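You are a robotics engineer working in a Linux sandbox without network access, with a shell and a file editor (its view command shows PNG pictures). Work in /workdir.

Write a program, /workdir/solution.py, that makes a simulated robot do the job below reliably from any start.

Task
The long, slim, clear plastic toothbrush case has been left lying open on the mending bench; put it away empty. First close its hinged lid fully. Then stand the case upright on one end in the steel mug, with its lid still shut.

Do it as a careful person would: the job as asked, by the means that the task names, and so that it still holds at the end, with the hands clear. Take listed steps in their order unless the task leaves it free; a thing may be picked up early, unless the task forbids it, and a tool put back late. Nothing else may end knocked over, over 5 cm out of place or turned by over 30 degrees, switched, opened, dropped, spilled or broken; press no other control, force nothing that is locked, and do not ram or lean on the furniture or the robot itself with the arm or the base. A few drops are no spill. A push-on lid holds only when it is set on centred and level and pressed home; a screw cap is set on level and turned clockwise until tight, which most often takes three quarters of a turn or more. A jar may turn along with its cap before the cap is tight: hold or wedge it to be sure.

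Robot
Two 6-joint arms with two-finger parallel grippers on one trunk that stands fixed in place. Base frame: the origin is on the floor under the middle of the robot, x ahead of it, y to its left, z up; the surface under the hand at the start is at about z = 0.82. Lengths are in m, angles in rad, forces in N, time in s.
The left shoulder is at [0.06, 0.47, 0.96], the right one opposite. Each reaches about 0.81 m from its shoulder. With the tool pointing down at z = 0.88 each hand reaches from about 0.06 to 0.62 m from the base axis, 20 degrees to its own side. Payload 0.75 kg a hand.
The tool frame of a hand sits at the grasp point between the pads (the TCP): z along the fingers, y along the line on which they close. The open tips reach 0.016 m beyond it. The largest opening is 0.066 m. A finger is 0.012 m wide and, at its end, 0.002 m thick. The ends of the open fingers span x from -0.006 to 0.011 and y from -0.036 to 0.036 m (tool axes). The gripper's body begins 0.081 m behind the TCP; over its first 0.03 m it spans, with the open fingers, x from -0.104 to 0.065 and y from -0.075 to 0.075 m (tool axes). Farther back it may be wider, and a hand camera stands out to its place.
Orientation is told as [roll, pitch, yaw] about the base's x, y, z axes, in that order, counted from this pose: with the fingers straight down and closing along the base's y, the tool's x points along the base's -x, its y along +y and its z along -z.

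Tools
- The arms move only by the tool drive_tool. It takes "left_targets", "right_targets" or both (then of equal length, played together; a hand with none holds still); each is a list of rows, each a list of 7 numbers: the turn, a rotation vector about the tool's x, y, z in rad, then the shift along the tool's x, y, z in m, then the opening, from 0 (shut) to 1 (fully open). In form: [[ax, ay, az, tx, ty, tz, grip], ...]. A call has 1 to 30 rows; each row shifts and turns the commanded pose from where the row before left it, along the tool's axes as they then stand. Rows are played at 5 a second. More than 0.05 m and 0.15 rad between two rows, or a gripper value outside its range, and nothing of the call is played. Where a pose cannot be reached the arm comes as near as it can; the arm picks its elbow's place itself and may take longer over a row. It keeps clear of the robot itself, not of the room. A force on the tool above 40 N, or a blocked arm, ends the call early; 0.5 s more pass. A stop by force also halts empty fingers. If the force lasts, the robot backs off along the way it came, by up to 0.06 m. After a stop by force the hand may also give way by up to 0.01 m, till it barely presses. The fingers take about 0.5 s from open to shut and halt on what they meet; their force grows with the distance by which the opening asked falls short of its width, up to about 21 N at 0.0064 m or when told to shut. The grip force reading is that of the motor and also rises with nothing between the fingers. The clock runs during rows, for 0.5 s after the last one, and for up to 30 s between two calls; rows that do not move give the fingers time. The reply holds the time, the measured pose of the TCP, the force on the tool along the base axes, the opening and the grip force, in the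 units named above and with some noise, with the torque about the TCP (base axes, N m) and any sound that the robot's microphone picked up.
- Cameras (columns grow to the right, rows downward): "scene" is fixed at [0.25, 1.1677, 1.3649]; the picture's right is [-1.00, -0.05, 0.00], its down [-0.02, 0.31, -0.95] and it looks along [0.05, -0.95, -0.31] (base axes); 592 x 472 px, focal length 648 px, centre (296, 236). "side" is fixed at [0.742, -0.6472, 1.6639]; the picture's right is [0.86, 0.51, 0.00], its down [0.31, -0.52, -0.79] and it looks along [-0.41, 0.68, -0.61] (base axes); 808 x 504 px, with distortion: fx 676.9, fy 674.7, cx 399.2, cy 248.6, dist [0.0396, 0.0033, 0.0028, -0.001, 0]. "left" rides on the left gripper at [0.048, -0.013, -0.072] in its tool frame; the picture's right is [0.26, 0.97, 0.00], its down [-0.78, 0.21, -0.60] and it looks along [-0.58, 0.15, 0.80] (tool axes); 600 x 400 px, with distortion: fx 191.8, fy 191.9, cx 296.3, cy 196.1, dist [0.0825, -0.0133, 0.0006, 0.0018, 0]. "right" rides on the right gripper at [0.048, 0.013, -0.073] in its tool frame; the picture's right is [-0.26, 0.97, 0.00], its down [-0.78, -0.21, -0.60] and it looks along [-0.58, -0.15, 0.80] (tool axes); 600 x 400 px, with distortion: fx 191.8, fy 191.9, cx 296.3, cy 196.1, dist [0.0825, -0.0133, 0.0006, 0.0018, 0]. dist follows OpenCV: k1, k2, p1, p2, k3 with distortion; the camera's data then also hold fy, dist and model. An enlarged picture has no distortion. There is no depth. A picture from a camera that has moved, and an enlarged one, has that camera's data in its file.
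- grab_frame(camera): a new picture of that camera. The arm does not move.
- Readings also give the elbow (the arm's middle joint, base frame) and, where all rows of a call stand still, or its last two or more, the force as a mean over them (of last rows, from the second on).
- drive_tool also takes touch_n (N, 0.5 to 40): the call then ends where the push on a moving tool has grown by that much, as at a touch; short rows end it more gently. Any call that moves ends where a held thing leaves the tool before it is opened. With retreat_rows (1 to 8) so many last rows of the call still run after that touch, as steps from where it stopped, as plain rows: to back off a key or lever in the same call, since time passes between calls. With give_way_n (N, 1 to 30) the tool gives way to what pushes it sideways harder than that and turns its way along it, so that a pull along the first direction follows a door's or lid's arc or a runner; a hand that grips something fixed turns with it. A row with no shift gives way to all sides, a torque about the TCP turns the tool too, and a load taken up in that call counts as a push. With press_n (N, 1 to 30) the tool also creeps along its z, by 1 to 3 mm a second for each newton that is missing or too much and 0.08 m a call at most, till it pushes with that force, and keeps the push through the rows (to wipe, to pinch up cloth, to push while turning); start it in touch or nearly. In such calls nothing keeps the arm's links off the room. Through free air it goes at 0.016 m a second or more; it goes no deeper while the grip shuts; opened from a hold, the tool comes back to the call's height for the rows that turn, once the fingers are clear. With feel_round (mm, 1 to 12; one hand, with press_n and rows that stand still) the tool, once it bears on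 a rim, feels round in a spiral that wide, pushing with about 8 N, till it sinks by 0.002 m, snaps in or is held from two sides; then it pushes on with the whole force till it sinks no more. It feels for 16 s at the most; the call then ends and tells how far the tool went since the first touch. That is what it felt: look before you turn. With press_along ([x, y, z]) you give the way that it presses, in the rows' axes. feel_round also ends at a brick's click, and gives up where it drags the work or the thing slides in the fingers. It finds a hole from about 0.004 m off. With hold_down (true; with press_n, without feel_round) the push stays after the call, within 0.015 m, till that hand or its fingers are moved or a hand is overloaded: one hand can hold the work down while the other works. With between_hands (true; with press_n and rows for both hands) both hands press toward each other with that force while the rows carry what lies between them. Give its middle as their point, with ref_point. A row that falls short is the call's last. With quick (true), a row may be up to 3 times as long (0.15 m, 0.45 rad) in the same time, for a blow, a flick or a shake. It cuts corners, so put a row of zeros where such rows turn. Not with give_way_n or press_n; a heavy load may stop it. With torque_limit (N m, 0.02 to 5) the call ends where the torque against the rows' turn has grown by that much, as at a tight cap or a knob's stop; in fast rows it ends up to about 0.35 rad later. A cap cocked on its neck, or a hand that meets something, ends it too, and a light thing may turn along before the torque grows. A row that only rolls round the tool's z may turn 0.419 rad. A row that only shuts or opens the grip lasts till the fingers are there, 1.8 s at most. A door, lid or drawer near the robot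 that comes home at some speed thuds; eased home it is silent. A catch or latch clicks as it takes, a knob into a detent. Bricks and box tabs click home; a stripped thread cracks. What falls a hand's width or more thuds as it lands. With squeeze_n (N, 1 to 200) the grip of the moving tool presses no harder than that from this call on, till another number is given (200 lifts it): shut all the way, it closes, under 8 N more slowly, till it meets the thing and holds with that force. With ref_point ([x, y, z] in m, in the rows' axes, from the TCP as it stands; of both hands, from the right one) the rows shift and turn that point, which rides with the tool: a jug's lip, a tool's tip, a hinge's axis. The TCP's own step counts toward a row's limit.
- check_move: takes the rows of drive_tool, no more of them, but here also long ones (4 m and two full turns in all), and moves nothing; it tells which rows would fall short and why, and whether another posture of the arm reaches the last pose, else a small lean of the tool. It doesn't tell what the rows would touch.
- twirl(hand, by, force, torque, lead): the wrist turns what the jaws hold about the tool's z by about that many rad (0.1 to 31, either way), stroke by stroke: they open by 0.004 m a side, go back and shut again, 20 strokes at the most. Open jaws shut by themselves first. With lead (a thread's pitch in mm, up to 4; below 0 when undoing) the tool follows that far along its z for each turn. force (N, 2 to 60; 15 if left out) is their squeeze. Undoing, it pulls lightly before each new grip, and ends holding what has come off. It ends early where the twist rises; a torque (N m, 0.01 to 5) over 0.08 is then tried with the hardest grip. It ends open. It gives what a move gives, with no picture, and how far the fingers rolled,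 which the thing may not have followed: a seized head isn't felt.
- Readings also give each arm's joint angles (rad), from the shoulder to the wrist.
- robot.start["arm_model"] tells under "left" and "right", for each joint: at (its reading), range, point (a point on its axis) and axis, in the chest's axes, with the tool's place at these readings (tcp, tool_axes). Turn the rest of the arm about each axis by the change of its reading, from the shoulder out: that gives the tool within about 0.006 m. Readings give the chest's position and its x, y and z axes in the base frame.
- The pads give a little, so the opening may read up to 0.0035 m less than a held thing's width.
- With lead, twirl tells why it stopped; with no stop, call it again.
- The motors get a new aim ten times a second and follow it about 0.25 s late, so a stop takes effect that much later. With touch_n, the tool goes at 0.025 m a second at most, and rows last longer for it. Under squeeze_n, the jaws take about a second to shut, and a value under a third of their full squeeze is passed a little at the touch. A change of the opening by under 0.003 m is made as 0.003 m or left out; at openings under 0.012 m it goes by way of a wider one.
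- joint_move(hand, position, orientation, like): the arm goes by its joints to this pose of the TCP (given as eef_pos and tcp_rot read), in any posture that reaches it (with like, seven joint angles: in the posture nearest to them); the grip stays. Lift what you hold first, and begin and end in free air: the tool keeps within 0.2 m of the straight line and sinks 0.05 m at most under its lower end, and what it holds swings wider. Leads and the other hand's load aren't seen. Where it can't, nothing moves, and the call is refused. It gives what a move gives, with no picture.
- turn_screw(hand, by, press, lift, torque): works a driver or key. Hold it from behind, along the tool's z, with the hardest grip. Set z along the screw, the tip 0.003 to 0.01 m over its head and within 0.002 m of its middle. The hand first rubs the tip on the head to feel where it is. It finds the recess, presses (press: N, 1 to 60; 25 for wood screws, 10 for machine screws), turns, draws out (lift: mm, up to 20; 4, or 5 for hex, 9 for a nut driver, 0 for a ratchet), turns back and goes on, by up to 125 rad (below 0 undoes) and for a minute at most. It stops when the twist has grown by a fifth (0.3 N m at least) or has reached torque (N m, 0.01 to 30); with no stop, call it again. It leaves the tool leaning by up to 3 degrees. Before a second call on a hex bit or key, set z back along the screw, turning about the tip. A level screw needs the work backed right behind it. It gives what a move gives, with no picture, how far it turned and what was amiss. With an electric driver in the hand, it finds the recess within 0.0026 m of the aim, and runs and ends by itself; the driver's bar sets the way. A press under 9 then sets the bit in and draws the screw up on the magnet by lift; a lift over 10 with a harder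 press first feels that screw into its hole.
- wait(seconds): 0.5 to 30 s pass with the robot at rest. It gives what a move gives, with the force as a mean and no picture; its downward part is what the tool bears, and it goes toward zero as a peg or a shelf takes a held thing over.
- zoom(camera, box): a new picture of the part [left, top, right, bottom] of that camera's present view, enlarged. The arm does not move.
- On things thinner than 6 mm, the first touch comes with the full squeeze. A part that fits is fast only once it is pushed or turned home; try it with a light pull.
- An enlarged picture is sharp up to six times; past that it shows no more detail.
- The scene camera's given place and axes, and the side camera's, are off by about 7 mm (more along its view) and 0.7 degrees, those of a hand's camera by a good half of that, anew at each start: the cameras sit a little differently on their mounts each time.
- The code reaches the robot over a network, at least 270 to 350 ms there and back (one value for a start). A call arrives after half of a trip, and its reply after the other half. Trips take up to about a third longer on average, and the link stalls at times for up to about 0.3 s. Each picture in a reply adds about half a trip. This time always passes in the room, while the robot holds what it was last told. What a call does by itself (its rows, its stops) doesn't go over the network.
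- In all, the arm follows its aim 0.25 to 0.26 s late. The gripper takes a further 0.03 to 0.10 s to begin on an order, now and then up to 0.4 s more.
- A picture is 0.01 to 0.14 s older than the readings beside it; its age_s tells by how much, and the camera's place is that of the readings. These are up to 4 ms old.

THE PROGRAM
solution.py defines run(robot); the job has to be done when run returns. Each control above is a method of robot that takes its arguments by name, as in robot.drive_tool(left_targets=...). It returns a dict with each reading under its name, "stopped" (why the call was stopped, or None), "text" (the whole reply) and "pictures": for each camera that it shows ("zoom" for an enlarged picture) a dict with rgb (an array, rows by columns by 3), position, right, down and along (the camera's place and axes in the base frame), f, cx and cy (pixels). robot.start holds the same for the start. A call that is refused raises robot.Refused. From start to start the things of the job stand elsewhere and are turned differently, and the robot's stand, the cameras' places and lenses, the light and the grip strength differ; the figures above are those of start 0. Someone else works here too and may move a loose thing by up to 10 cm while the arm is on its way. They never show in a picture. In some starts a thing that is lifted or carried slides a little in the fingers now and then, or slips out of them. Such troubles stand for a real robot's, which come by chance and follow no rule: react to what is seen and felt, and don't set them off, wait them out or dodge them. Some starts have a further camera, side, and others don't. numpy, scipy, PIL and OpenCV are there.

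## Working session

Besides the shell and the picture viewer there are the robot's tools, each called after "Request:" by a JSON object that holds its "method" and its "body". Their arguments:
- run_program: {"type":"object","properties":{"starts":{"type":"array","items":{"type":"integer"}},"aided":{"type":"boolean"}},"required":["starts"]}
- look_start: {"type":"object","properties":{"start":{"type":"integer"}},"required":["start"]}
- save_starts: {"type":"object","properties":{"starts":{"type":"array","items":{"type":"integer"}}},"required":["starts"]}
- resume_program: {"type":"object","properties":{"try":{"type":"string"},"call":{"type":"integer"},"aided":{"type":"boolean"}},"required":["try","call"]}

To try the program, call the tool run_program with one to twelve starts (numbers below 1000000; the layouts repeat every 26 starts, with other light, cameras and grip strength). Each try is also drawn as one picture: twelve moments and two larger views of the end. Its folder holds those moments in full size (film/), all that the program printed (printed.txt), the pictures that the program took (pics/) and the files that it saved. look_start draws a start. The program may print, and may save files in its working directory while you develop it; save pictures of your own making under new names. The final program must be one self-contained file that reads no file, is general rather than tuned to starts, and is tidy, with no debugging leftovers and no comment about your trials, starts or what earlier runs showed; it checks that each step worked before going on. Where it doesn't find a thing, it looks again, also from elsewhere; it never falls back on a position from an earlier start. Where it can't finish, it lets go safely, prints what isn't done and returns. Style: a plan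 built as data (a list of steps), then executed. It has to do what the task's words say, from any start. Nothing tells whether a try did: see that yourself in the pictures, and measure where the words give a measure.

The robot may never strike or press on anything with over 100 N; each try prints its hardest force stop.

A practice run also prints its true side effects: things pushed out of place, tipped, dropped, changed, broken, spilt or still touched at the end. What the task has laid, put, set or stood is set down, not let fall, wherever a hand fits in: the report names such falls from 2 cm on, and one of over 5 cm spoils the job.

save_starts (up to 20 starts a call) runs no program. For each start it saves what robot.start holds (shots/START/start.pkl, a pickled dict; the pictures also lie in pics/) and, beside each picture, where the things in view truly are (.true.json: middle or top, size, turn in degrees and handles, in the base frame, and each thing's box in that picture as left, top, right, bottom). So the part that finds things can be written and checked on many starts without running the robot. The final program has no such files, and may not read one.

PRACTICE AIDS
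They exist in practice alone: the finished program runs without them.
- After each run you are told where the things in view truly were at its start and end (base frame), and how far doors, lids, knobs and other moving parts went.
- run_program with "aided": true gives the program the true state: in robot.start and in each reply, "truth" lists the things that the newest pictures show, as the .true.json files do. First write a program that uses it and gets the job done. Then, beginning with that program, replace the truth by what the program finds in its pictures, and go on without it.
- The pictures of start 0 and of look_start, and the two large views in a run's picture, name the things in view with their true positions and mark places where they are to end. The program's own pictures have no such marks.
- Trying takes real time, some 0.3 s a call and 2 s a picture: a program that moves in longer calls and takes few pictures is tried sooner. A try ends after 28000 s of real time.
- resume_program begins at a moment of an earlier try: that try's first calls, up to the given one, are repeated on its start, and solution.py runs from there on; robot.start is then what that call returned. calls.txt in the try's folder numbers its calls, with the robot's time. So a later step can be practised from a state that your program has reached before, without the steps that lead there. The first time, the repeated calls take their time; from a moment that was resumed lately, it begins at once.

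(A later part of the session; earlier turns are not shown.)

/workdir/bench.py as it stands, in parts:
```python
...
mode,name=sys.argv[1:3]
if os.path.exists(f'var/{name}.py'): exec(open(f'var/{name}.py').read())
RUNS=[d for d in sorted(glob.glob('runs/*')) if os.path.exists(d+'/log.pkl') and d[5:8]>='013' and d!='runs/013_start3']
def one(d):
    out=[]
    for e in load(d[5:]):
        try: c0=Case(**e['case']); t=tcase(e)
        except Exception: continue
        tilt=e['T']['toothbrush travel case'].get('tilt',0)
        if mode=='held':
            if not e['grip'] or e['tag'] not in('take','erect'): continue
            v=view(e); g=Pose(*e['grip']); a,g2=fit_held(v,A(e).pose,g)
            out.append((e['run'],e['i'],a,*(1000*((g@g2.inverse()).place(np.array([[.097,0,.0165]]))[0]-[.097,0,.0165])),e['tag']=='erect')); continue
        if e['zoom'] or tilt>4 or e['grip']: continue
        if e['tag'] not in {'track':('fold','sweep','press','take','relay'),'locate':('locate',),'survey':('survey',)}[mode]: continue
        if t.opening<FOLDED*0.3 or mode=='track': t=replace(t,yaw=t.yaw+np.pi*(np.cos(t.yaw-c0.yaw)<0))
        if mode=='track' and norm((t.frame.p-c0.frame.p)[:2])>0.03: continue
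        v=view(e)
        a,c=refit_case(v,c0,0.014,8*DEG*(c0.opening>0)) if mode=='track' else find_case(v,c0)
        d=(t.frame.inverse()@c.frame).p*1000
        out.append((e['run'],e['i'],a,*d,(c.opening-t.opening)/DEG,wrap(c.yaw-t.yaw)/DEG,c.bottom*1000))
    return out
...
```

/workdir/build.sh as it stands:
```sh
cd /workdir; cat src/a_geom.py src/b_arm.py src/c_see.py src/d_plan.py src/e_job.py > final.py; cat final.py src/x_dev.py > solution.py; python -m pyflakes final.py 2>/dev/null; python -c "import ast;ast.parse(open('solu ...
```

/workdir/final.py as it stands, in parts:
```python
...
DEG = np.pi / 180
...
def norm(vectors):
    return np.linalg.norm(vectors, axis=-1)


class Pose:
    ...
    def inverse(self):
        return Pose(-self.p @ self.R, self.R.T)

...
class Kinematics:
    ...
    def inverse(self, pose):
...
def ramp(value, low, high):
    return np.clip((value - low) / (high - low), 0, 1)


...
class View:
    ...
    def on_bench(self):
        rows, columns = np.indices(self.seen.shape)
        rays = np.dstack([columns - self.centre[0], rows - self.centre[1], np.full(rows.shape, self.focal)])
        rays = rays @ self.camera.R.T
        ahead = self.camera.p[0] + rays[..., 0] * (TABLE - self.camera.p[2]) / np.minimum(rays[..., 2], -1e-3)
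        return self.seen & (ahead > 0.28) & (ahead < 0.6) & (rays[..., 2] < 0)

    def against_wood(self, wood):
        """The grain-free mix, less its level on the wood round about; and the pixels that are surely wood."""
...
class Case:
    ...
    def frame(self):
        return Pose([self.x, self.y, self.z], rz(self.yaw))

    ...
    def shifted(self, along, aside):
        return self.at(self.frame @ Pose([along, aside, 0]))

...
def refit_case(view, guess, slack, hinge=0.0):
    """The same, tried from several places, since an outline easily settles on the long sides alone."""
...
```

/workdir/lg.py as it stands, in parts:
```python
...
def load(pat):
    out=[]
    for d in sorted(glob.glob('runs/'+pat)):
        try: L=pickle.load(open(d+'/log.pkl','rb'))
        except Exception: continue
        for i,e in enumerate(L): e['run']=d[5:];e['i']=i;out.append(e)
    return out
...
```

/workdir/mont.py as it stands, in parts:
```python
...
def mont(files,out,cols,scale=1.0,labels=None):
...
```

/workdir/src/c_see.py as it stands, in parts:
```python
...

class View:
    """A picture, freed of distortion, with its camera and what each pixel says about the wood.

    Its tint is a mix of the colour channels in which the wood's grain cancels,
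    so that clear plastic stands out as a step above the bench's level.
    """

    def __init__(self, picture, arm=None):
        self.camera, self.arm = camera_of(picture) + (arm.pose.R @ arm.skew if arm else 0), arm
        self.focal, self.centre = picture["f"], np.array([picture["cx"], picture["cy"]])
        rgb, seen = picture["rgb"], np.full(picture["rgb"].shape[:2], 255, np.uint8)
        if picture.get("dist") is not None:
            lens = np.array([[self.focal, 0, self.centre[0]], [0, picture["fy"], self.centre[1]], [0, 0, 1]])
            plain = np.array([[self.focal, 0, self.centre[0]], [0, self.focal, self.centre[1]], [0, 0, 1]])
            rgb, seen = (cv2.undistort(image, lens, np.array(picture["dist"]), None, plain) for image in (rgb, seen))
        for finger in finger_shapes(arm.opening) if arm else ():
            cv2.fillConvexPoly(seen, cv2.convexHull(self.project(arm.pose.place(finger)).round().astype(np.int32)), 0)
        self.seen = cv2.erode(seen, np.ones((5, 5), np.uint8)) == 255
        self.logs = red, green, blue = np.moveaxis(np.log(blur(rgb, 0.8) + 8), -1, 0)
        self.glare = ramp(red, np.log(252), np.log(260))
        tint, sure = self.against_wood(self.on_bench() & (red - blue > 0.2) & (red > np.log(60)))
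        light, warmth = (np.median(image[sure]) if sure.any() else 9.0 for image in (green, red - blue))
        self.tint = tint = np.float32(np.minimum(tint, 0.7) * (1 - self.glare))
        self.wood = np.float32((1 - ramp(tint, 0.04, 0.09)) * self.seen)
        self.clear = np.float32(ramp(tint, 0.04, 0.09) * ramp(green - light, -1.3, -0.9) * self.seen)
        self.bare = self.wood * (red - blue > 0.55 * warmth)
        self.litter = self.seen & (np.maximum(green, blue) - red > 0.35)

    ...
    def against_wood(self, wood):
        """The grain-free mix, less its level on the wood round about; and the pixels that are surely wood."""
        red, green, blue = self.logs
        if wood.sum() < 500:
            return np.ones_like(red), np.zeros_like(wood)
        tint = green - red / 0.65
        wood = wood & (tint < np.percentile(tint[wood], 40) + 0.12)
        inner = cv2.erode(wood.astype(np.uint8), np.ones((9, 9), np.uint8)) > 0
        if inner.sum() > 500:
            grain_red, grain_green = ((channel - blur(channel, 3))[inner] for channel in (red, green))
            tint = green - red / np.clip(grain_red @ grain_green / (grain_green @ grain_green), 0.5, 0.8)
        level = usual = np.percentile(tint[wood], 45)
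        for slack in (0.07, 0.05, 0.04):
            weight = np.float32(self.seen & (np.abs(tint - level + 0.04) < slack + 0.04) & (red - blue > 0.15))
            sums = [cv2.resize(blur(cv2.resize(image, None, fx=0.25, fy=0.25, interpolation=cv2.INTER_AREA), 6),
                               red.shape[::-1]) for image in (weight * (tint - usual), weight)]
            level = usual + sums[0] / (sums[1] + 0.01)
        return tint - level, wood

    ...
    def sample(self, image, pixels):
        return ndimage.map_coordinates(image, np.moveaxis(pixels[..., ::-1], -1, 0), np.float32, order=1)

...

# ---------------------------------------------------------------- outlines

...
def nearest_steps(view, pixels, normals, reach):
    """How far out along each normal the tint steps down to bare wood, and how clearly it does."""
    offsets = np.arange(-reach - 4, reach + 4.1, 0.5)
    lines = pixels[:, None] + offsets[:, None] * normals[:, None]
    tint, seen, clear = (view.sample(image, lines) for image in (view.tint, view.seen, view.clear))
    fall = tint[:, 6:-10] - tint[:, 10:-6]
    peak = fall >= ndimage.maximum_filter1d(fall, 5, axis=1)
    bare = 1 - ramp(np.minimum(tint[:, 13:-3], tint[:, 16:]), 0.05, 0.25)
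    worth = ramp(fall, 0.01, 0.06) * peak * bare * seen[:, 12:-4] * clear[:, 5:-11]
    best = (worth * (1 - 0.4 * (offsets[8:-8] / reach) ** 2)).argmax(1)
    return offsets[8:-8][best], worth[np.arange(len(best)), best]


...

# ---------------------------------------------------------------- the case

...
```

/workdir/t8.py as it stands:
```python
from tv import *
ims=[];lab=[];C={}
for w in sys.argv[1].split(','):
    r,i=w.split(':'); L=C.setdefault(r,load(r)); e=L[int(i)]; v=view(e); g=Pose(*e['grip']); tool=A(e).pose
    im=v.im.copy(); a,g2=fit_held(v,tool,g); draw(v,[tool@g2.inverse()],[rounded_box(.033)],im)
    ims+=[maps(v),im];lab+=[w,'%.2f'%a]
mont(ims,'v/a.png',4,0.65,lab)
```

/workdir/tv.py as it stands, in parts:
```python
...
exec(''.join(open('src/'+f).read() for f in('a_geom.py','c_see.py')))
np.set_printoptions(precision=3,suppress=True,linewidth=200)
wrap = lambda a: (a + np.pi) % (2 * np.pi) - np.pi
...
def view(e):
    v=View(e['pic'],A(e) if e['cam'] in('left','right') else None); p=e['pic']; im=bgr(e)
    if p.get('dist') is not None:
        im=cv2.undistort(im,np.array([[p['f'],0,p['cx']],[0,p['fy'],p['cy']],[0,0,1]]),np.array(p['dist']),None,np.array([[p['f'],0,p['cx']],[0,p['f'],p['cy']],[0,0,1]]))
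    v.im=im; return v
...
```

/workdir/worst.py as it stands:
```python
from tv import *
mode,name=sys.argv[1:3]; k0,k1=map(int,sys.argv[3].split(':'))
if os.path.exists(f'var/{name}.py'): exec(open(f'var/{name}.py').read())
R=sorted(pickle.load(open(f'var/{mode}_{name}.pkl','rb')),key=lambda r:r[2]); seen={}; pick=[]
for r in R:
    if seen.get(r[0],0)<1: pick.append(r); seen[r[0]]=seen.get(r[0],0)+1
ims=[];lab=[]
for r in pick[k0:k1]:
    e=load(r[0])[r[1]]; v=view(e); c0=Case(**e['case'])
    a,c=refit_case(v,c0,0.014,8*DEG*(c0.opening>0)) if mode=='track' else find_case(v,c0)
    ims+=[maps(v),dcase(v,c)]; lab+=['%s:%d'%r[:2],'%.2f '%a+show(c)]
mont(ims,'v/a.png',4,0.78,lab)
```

View /workdir/v/a.png

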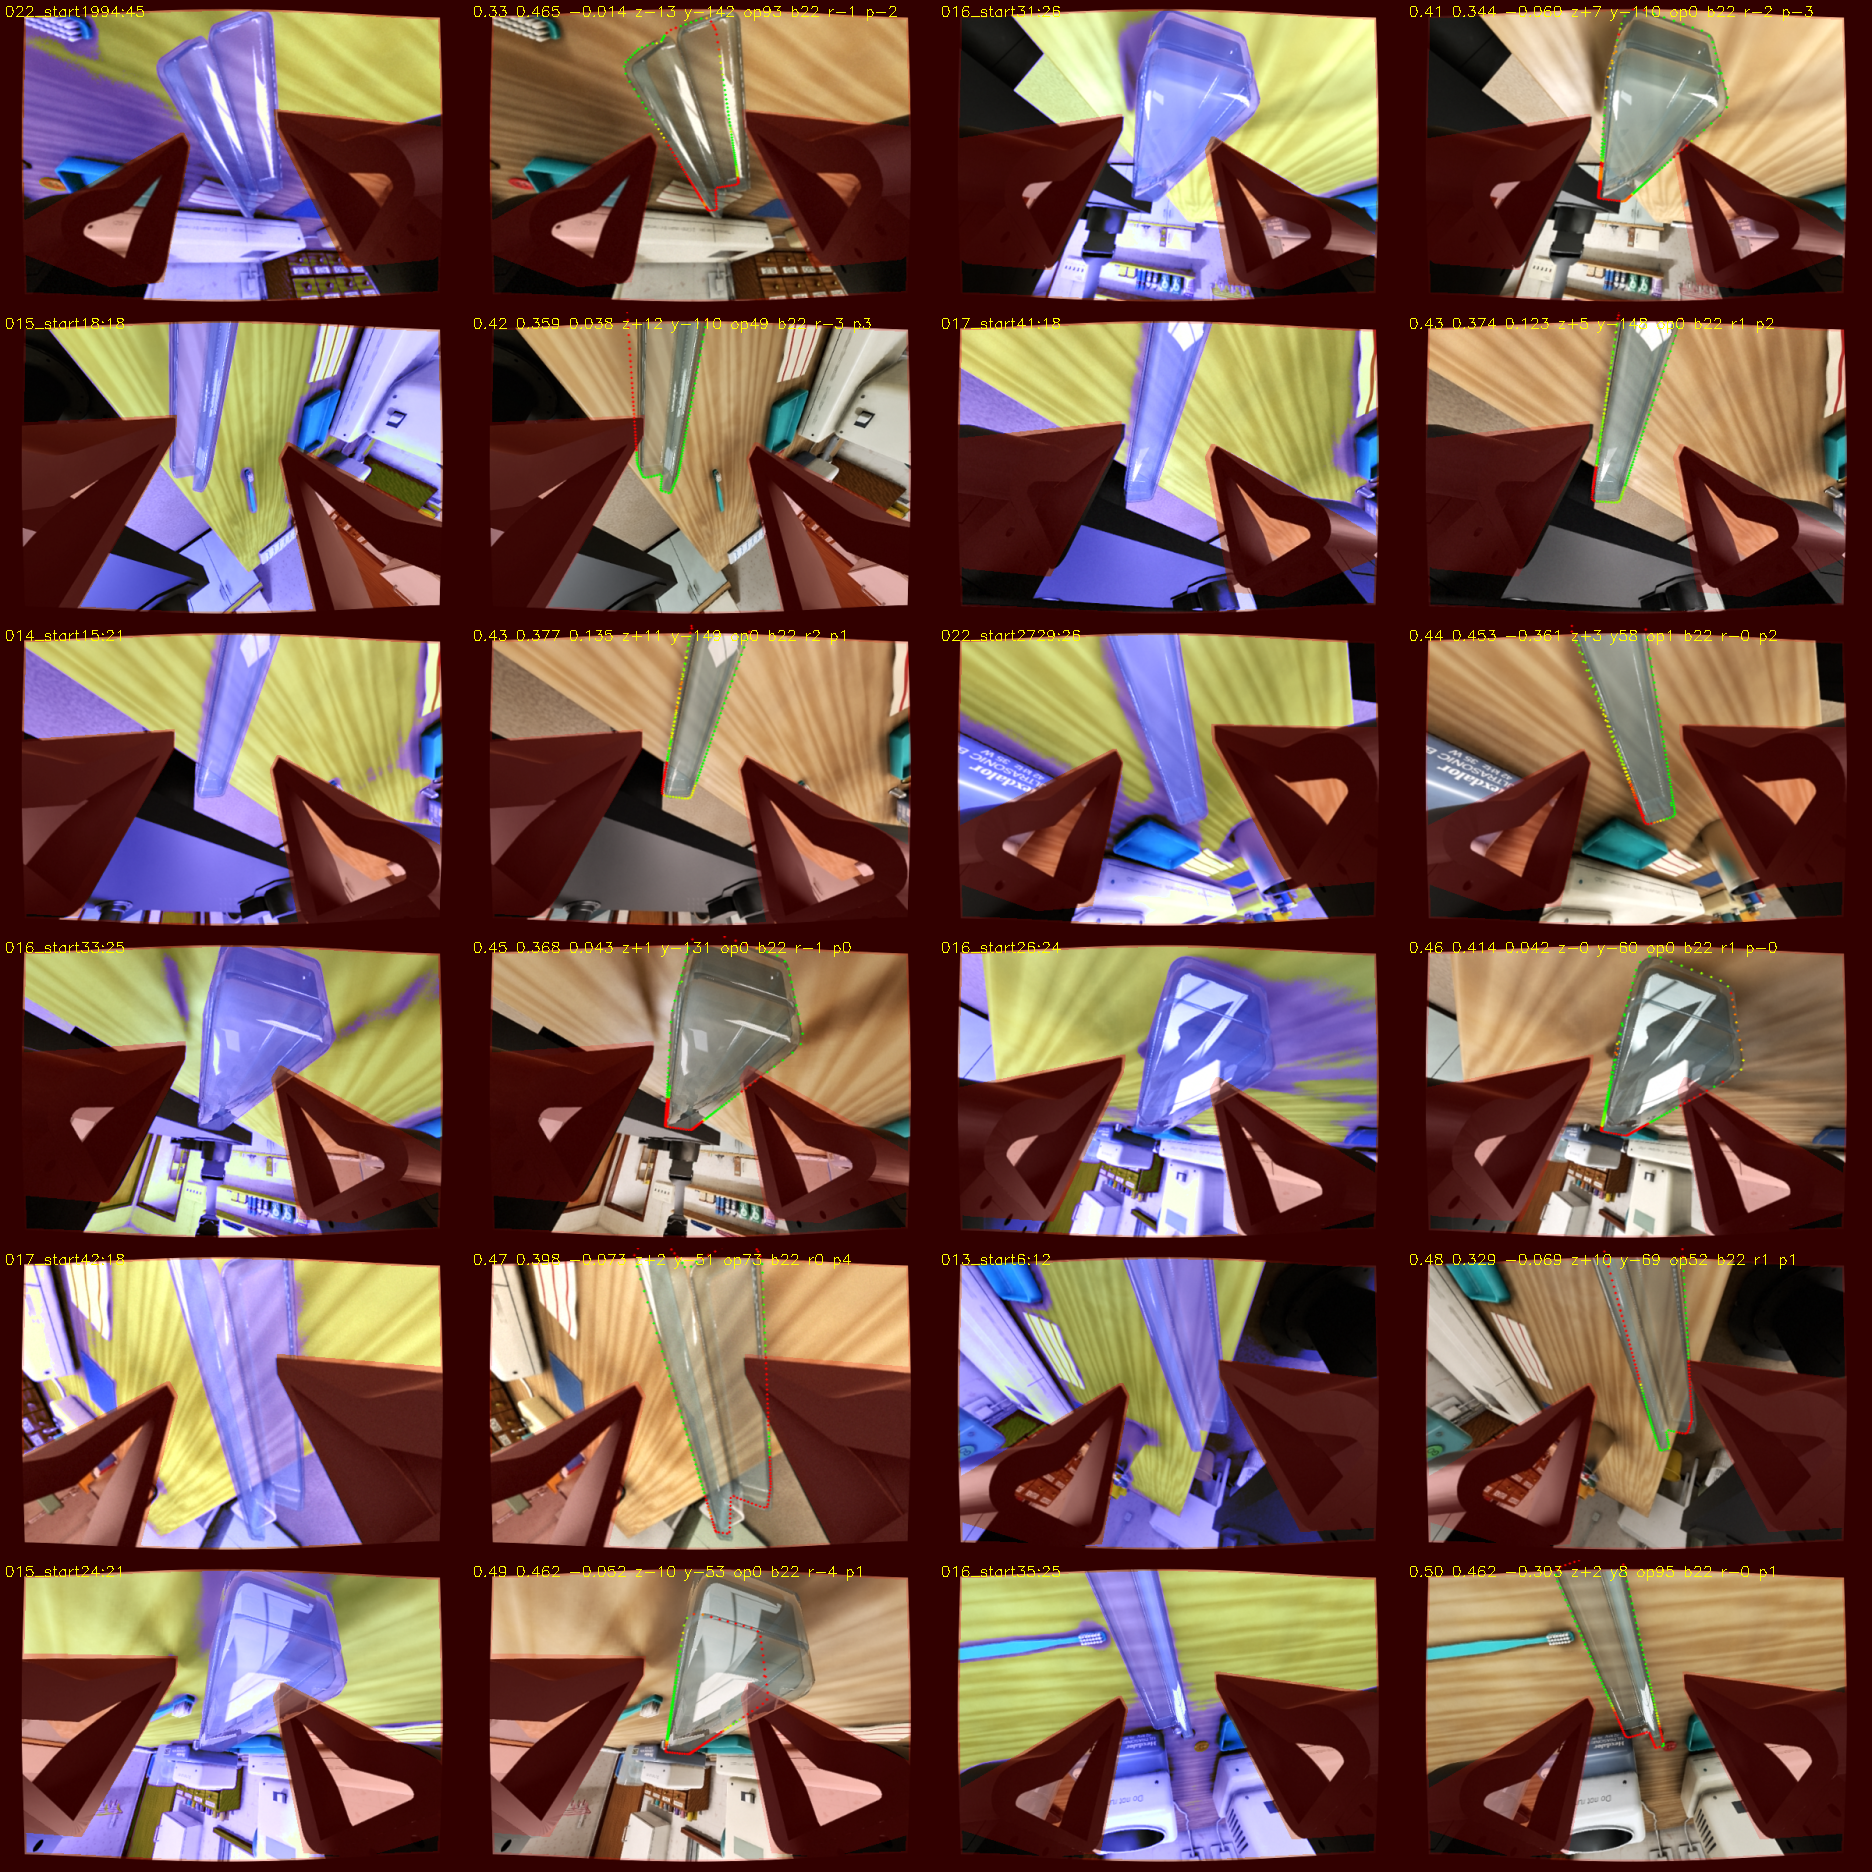

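```bash
cd /workdir && cat > t11.py <<'E'
from tv import *
ims=[];lab=[]
for w in sys.argv[1].split(','):
    r,i=w.split(':'); e=load(r)[int(i)]; v=view(e); red,green,blue=v.logs
    tint,sure=v.against_wood(v.on_bench() & (red - blue > 0.2) & (red > np.log(60)))
    warm=(red-blue)/np.median((red-blue)[sure]); w2=(red-green)/np.median((red-green)[sure])
    col=lambda a,lo,hi: cv2.applyColorMap((255*ramp(a,lo,hi)).astype(np.uint8),cv2.COLORMAP_JET)*v.seen[...,None].astype(np.uint8)
    ims+=[v.im,col(tint,-0.1,0.5),col(1-warm,-0.3,1),col(1-w2,-0.3,1)]; lab+=[w,'tint','r-b','r-g']
mont(ims,'v/a.png',4,0.78,lab)
E
python t11.py 022_start1994:45,022_start1994:6,016_start26:24,014_start15:21,017_start42:18,016_start35:25
```

```text
(no output)
```

View /workdir/v/a.png

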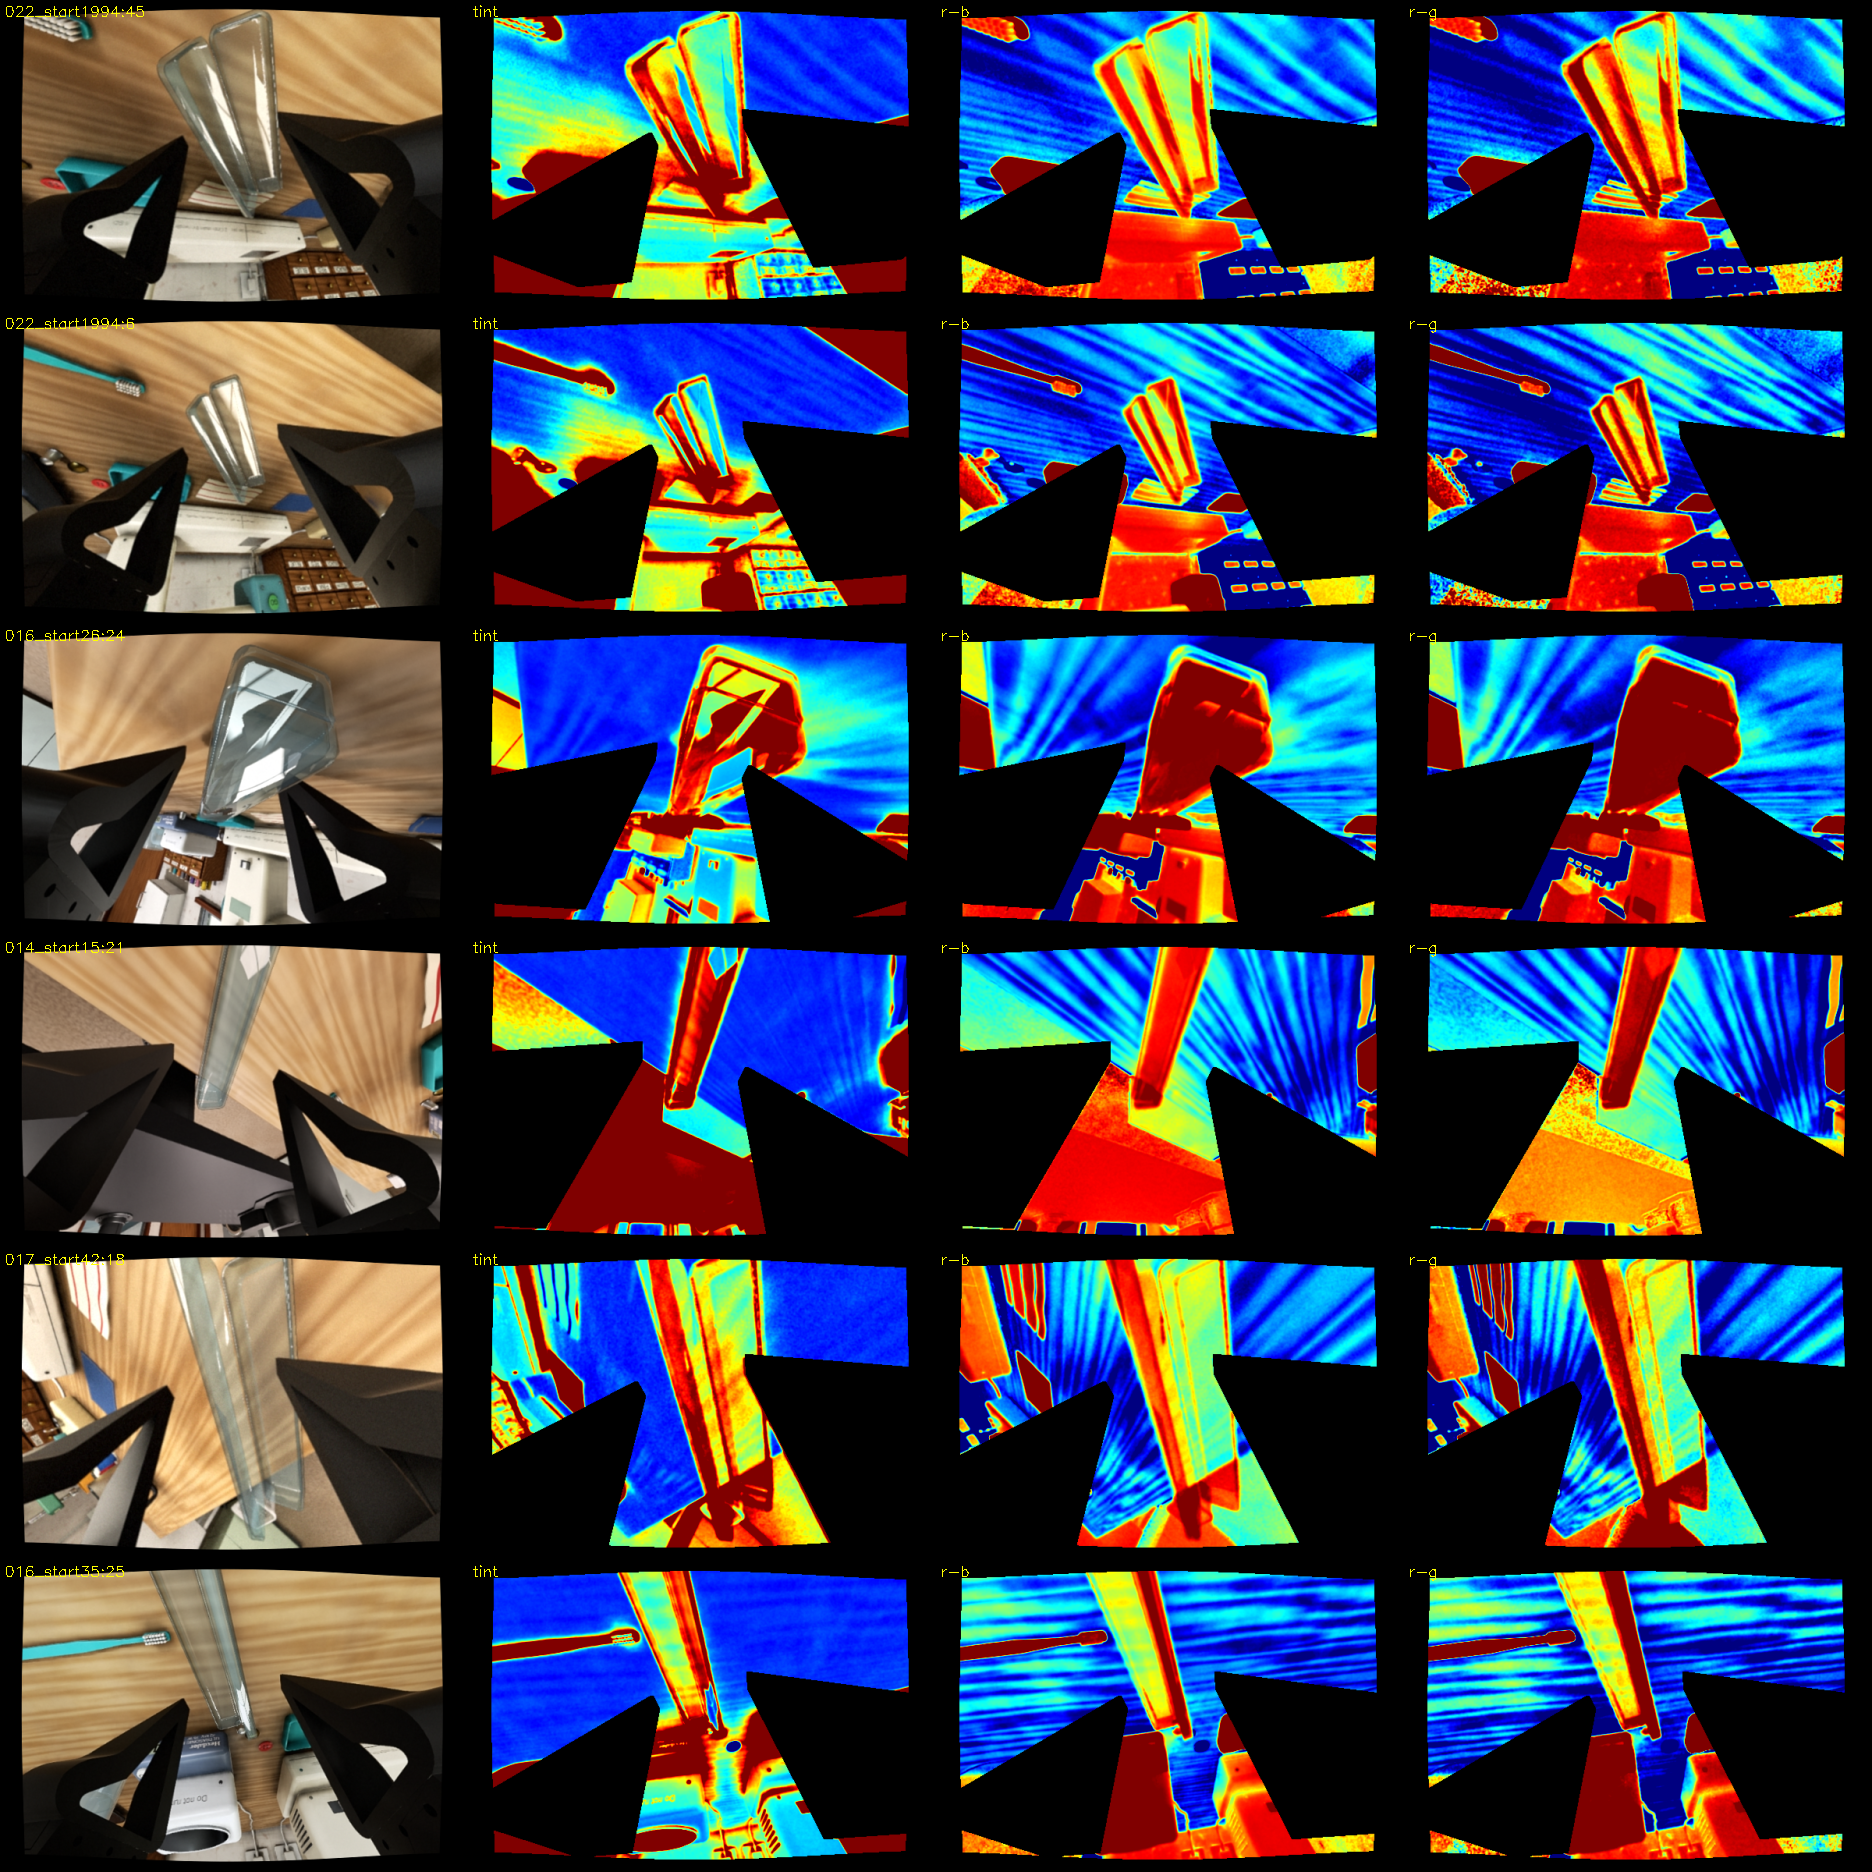

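```bash
cd /workdir && cat > mkvar.py <<'E'
import sys,re
src=open('src/c_see.py').read()
cls=src[src.index('class View:'):src.index('# ---------------------------------------------------------------- outlines')]
old="        self.tint = tint = np.float32(np.minimum(tint, 0.7) * (1 - self.glare))\n"
assert old in cls
def make(name,new):
    open(f'var/{name}.py','w').write(cls.replace(old,"        pallor = 1 - (red - blue) / warmth\n"+''.join('        '+l+'\n' for l in new)))
make('a',["self.tint = tint = np.float32(np.minimum(np.minimum(tint, 0.7), np.maximum(0.6 * (pallor - 0.05), 0)) * (1 - self.glare))"])
make('b',["tint = np.minimum(np.minimum(tint, 0.7), np.maximum(0.6 * (pallor - 0.05), 0)) * (1 - self.glare)","self.tint = tint = np.float32(np.maximum(tint, np.minimum(0.3, 2 * (pallor - 0.75)) - (pallor < 0.75)))"])
make('c',["tint = np.minimum(np.minimum(tint, 0.7), np.maximum(0.6 * (pallor - 0.12), 0)) * (1 - self.glare)","self.tint = tint = np.float32(np.maximum(tint, np.minimum(0.3, 2 * (pallor - 0.7)) - (pallor < 0.7)))"])
E
python mkvar.py; for v in a b c; do python bench.py track $v; done
```

```text
track a 796 137s
 agree [0.334 0.45  0.518 0.58  0.72  0.886] mean 0.831 <0.5: 34
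  along [ 3.256  6.33  10.177 15.854 45.037]
  aside [ 2.697  5.113  8.475 11.178 17.212]
  z [ 2.894  5.951  8.6   12.414 16.361]
  open [ 0.909  3.018  6.374 13.843 36.413]
track b 796 129s
 agree [0.334 0.45  0.518 0.58  0.72  0.886] mean 0.831 <0.5: 34
  along [ 3.256  6.33  10.177 15.854 45.037]
  aside [ 2.697  5.113  8.475 11.178 17.212]
  z [ 2.894  5.951  8.6   12.414 16.361]
  open [ 0.909  3.018  6.374 13.843 36.413]
track c 796 127s
 agree [0.334 0.45  0.518 0.58  0.72  0.886] mean 0.831 <0.5: 34
  along [ 3.256  6.33  10.177 15.854 45.037]
  aside [ 2.697  5.113  8.475 11.178 17.212]
  z [ 2.894  5.951  8.6   12.414 16.361]
  open [ 0.909  3.018  6.374 13.843 36.413]
```

```bash
cd /workdir && sed -i "s|^np.set_printoptions(precision=3|if os.environ.get('VAR'): exec(open('var/%s.py'%os.environ['VAR']).read())\nnp.set_printoptions(precision=3|" tv.py && sed -i "/^if os.path.exists(f'var/d" bench.py worst.py && for v in a b c; do VAR=$v python bench.py track $v; done
```

```text
track a 796 140s
 agree [0.048 0.429 0.575 0.668 0.801 0.916] mean 0.867 <0.5: 24
  along [ 3.837  7.463 12.694 21.295 40.626]
  aside [ 2.771  5.244  8.397 12.34  19.818]
  z [ 3.449  6.423  9.295 12.542 16.919]
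  open [ 0.801  2.918  6.2   13.291 50.138]
track b 796 135s
 agree [0.02  0.383 0.56  0.663 0.8   0.913] mean 0.864 <0.5: 27
  along [ 3.853  7.588 12.609 21.295 48.405]
  aside [ 2.752  5.222  8.163 11.685 19.809]
  z [ 3.435  6.25   9.347 12.5   16.813]
  open [ 0.885  2.888  5.899 13.    50.138]
track c 796 141s
 agree [-0.121  0.373  0.557  0.655  0.778  0.895] mean 0.849 <0.5: 29
  along [ 4.509  8.8   14.41  23.753 48.399]
  aside [ 2.858  5.695  8.812 12.599 20.112]
  z [ 3.929  6.697 10.224 12.43  18.45 ]
  open [ 0.964  3.301  7.175 13.921 51.2  ]
```

```bash
cd /workdir && VAR=a python worst.py track a 0:10
```

```text
(no output)
```

View /workdir/v/a.png

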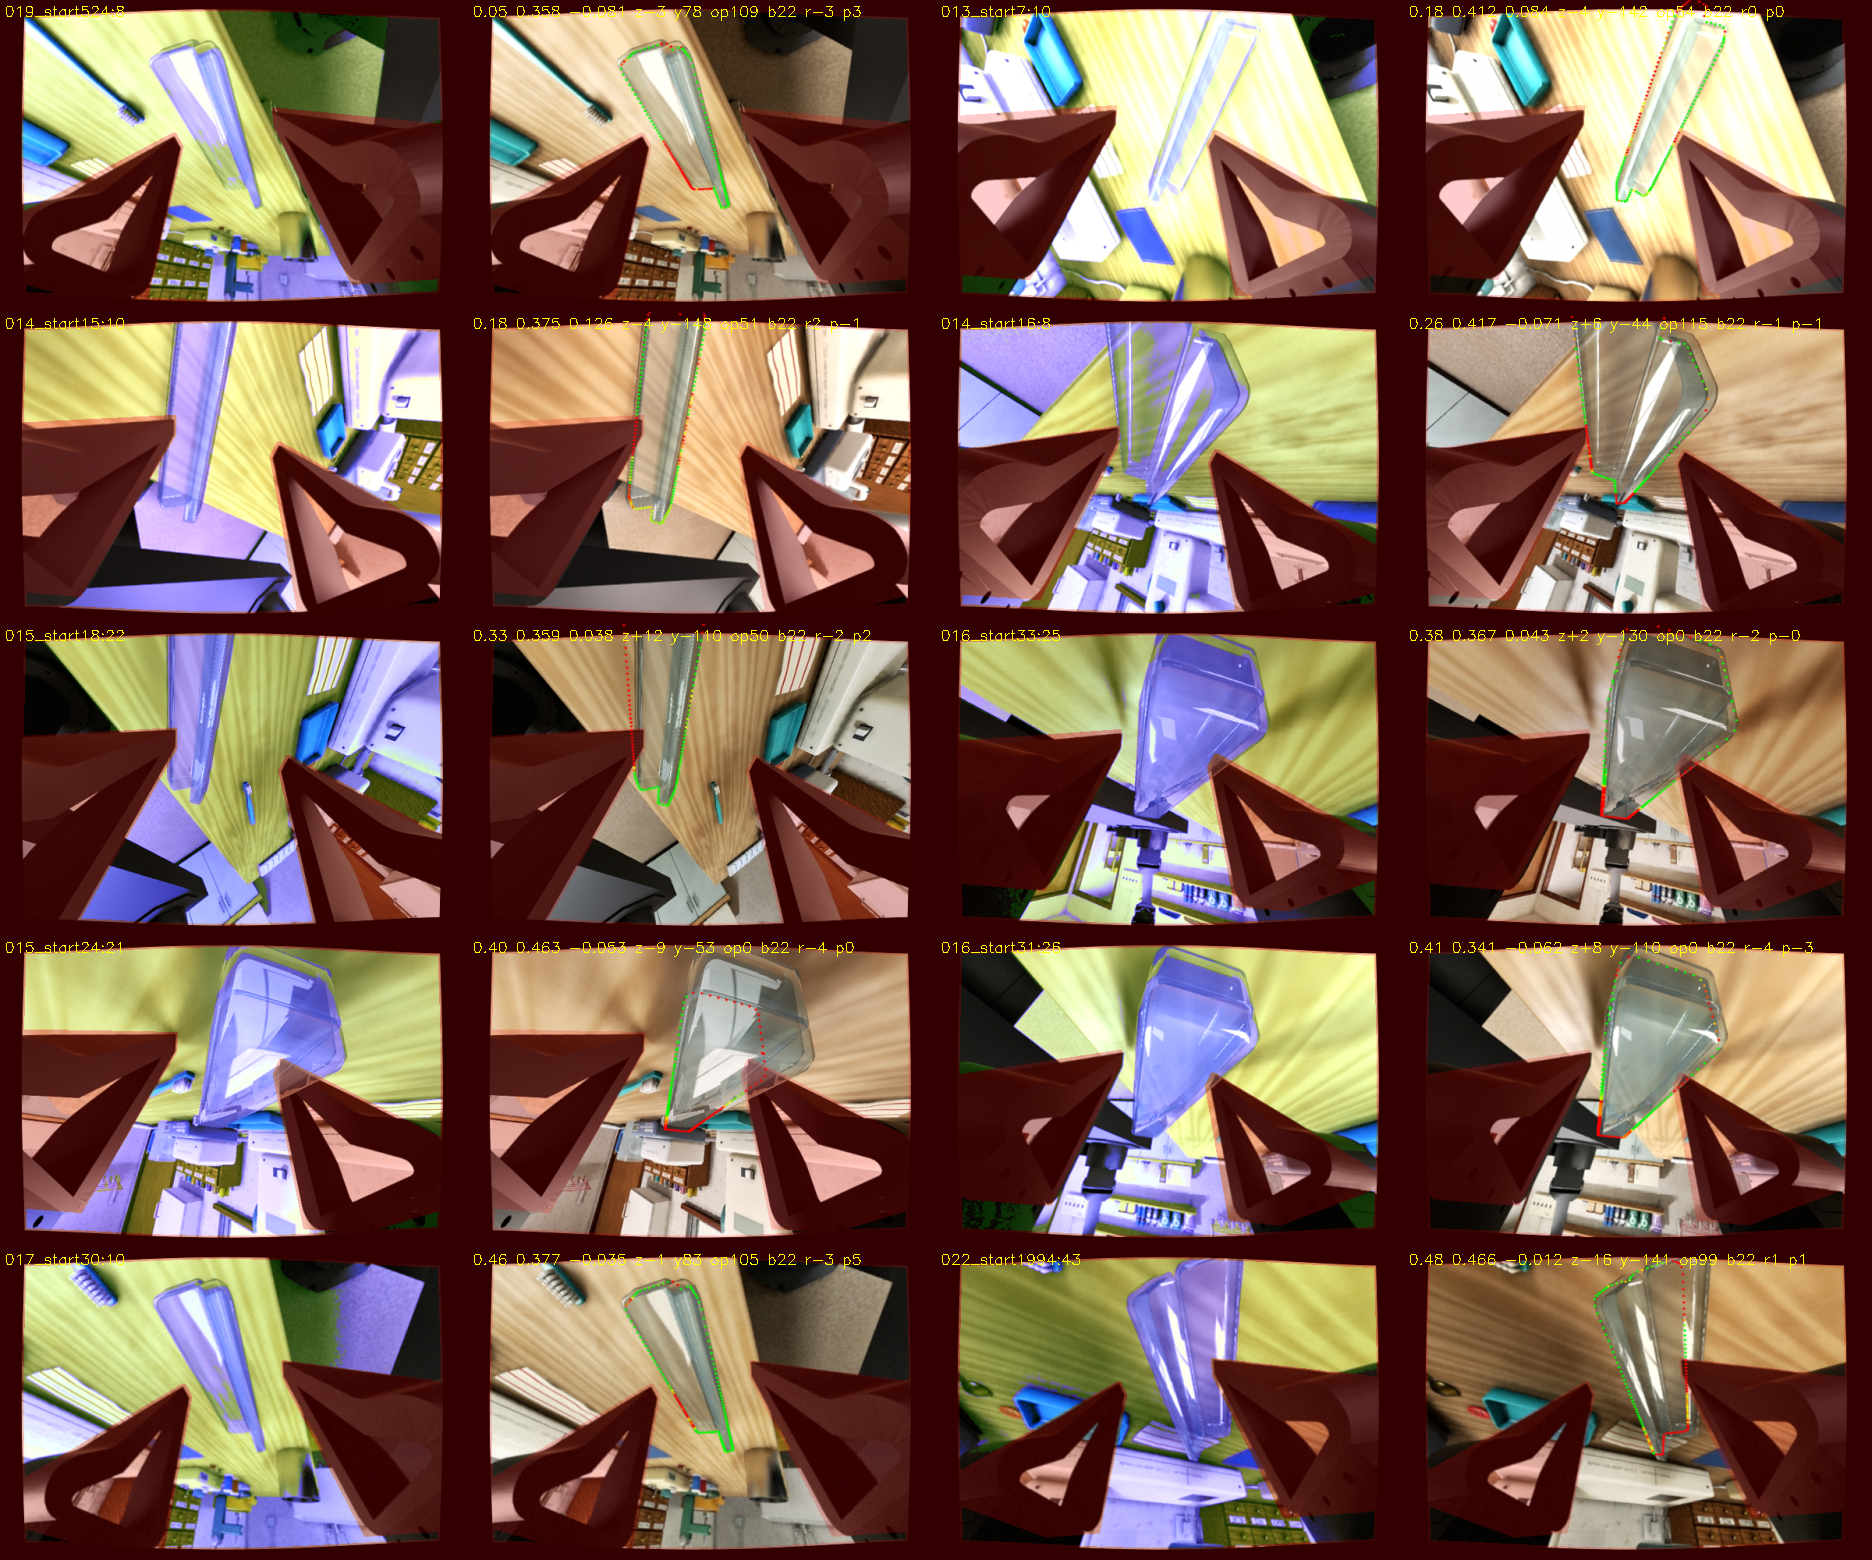

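```bash
cd /workdir && cat > mkvar.py <<'E'
import sys,re
src=open('old/v18/c_see.py').read()
cls=src[src.index('class View:'):src.index('# ---------------------------------------------------------------- the case')]
def make(name,*subs):
    s=cls
    for a,b in subs:
        assert a in s,a
        s=s.replace(a,b)
    open(f'var/{name}.py','w').write(s)
LIT="        self.litter ="
def ground(lines): return (LIT,''.join('        '+l+'\n' for l in ["pallor = 1 - (red - blue) / warmth"]+lines)+LIT)
STEP=[("tint, seen, clear = (view.sample(image, lines) for image in (view.tint, view.seen, view.clear))","tint, seen, clear, ground = (view.sample(image, lines) for image in (view.tint, view.seen, view.clear, view.ground))"),
("bare = 1 - ramp(np.minimum(tint[:, 13:-3], tint[:, 16:]), 0.05, 0.25)","bare = np.maximum(ground[:, 13:-3], ground[:, 16:])")]
make('d',ground(["warm = (1 - ramp(pallor, 0.0, 0.15)) * self.seen","self.ground = np.float32(np.maximum(1 - ramp(tint, 0.05, 0.25), warm))","self.wood = np.float32(np.maximum(self.wood, warm))","self.clear = np.float32(self.clear * ramp(pallor, -0.15, 0))"]),*STEP)
make('e',ground(["warm = (1 - ramp(pallor, 0.0, 0.15)) * self.seen","white = ramp(pallor, 0.7, 0.85)","self.ground = np.float32(np.maximum(1 - ramp(tint, 0.05, 0.25), warm) * (1 - white))","self.wood = np.float32(np.maximum(self.wood, warm) * (1 - white))","self.clear = np.float32(np.maximum(self.clear * ramp(pallor, -0.15, 0), white * self.seen * (green > light)))"]),*STEP)
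make('f',("for slack in (0.07, 0.05, 0.04):","for slack in (0.07, 0.07, 0.07, 0.06, 0.06, 0.05, 0.05, 0.04):"),("INTER_AREA), 6)","INTER_AREA), 4)"))
E
python mkvar.py; for v in d e f; do VAR=$v python bench.py track $v; done
```

```text
track d 796 139s
 agree [0.415 0.549 0.621 0.689 0.822 0.944] mean 0.886 <0.5: 8
  along [ 3.312  6.649 10.395 15.006 37.68 ]
  aside [ 2.669  5.142  8.552 11.392 16.88 ]
  z [ 2.855  5.795  8.526 12.329 16.361]
  open [ 0.922  2.924  6.118 12.717 36.357]
track e 796 138s
 agree [0.292 0.536 0.615 0.683 0.816 0.937] mean 0.881 <0.5: 12
  along [ 3.338  6.546 10.193 15.279 37.63 ]
  aside [ 2.635  5.163  8.507 11.251 16.868]
  z [ 2.873  5.693  8.441 11.842 15.393]
  open [ 0.857  2.911  6.2   12.813 36.016]
track f 796 147s
 agree [0.357 0.493 0.566 0.625 0.751 0.907] mean 0.854 <0.5: 18
  along [ 3.324  6.392 10.325 16.128 32.054]
  aside [ 2.668  5.133  8.562 11.243 17.192]
  z [ 2.934  5.915  8.632 12.384 16.361]
  open [ 0.852  2.938  6.2   12.963 36.474]
```

```bash
cd /workdir && python - <<'E'
s=open('bench.py').read()
s=s.replace("{'track':('fold','sweep','press','take','relay'),","{'track':('fold','sweep','press','take','relay'),'false':('fold','sweep','press','take','relay'),")
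s=s.replace("        v=view(e)\n        a,c=","""        v=view(e)
        if mode=='false':
            if norm((t.frame.p-c0.frame.p)[:2])>0.03: continue
            rng=np.random.default_rng(e['i']+int(e['run'].split('start')[1])*100); an=rng.uniform(0,6.28); r=rng.uniform(0.04,0.1)
            g=c0.shifted(r*np.cos(an),r*np.sin(an)); a,c=refit_case(v,g,0.014,8*DEG*(c0.opening>0)); d=(t.frame.inverse()@c.frame).p*1000
            out.append((e['run'],e['i'],a,*d,0)); continue
        a,c=""")
s+="""    if mode=='false':
        W=np.abs(X[:,2])>20; print(' wrong aside',W.sum(),np.percentile(X[W,0],[50,90,97,99,100]),'>0.5:',(X[W,0]>0.5).sum(),'>0.4',(X[W,0]>0.4).sum())
        W=(np.abs(X[:,2])<20)&(np.abs(X[:,1])>30); print(' wrong along',W.sum(),np.percentile(X[W,0],[50,90,97,99,100]),'>0.5:',(X[W,0]>0.5).sum())
    if mode in('locate','survey'):
        ok=(np.abs(X[:,1])<40)&(np.abs(X[:,2])<30)&(np.abs(X[:,5])<15)&(X[:,6]==22); print(' right',ok.sum(),np.percentile(X[ok,0],[0,5,25,50]),'wrong',(~ok).sum(),np.percentile(X[~ok,0],[25,50,75,90,100]))
"""
open('bench.py','w').write(s)
E
python bench.py false base | grep -E "wrong|false"; for v in d e; do VAR=$v python bench.py false $v | grep -E "wrong|false"; done
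```

```text
false base 796 119s
 wrong aside 455 [-0.401  0.141  0.417  0.468  0.512] >0.5: 1 >0.4 16
 wrong along 98 [0.573 0.794 0.892 0.909 0.913] >0.5: 55
false d 796 120s
 wrong aside 449 [-0.381  0.106  0.406  0.46   0.509] >0.5: 1 >0.4 15
 wrong along 100 [0.528 0.813 0.901 0.913 0.914] >0.5: 51
false e 796 115s
 wrong aside 453 [-0.477  0.045  0.366  0.453  0.507] >0.5: 1 >0.4 12
 wrong along 86 [0.621 0.833 0.903 0.913 0.914] >0.5: 52
```

```bash
cd /workdir && for v in d e; do VAR=$v python bench.py held $v; done; python - <<'E'
import pickle,numpy as np
R=[pickle.load(open(f'var/held_{n}.pkl','rb')) for n in('base','d','e')]
for rs in zip(*R):
    z=[r[5] for r in rs]
    if max(z)-min(z)>6 or (not rs[0][6] and abs(z[0])>15): print(rs[0][0],rs[0][1],'erect' if rs[0][6] else 'take',' | '.join('%.2f %3.0f %3.0f %3.0f'%r[2:6] for r in rs))
E
```

```text
held d 122 67s
 agree [0.26  0.303 0.398 0.442 0.522 0.709] mean 0.700 <0.5: 30
  along [ 6.894 12.456 22.056 31.145 37.94 ]
  aside [ 1.916  3.548  4.7    5.953 10.407]
  z [ 5.08  20.484 33.76  38.644 40.559]
  open [1. 1. 1. 1. 1.]
held e 122 55s
 agree [0.275 0.3   0.364 0.407 0.499 0.711] mean 0.690 <0.5: 32
  along [ 6.336 12.135 20.603 28.628 43.958]
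  aside [1.952 3.443 4.618 6.074 6.659]
  z [ 4.134 18.259 33.502 38.052 41.75 ]
  open [1. 1. 1. 1. 1.]
013_start1 43 erect 0.96   5   0   6 | 0.86  38   1  -0 | 0.85  44   2  -2
013_start1 155 erect 0.92  16  -4  -9 | 0.63  -2  -2 -17 | 0.66  -6  -1 -19
013_start6 26 erect 0.72   8   4   4 | 0.52   3  -2 -22 | 0.50   0  -2 -21
013_start7 29 erect 0.72  10   1   2 | 0.44 -24   6  -3 | 0.34  -4   1   4
013_start8 29 erect 0.32  -2   2 -14 | 0.57  -1  -2   3 | 0.57  -1  -2   3
014_start15 36 erect 0.88  13   6  -1 | 0.66   0   5 -18 | 0.66   0   5 -18
015_start17 23 erect 0.95  11  -0  -1 | 0.59  -5  -2 -28 | 0.59  -5  -2 -28
015_start22 24 take 0.93 -12  -1 -40 | 0.94 -12  -1 -40 | 0.94 -12  -1 -40
015_start24 33 erect 0.66  11   6   1 | 0.41  -2   0 -29 | 0.41  -2   0 -29
015_start25 37 take 0.87  -0  -4 -35 | 0.96  -0  -4 -35 | 0.96  -0  -4 -35
015_start25 43 take 0.42   1  -7  -1 | 0.55   1 -10   7 | 0.52   1  -7  -0
016_start26 25 take 0.31   1   3   2 | 0.50  -4  -5  34 | 0.44  -4  -4  34
016_start39 21 take 0.99  -1  -3 -22 | 1.00  -1  -3 -22 | 1.00  -1  -3 -22
017_start30 28 erect 0.97   9  -2   0 | 0.67   7  -2 -20 | 0.66  -1  -2 -22
017_start35 29 take 0.32  -0  -1   3 | 0.40  -0  -1   3 | 0.40  -0  -2  -3
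019_start524 25 erect 0.44  -3   4 -19 | 0.71  -2   4 -31 | 0.71  -2   4 -31
019_start524 34 erect 0.83   3  -2  21 | 0.71  -1  -2  -6 | 0.71  -0  -2  -6
022_start2624 20 take 0.47   2   0 -35 | 0.49  19   1 -33 | 0.38  -0   2   1
022_start2624 26 take 0.49  19   1 -33 | 0.46  27   1 -31 | 0.36  -0   4   3
022_start2624 32 take 0.49  19   1 -31 | 0.47  19   1 -31 | 0.41   0   3   2
```

```bash
cd /workdir && VAR=d python t8.py 015_start17:23,015_start24:33,017_start30:28,013_start7:29,016_start26:25,019_start524:34
```

```text
(no output)
```

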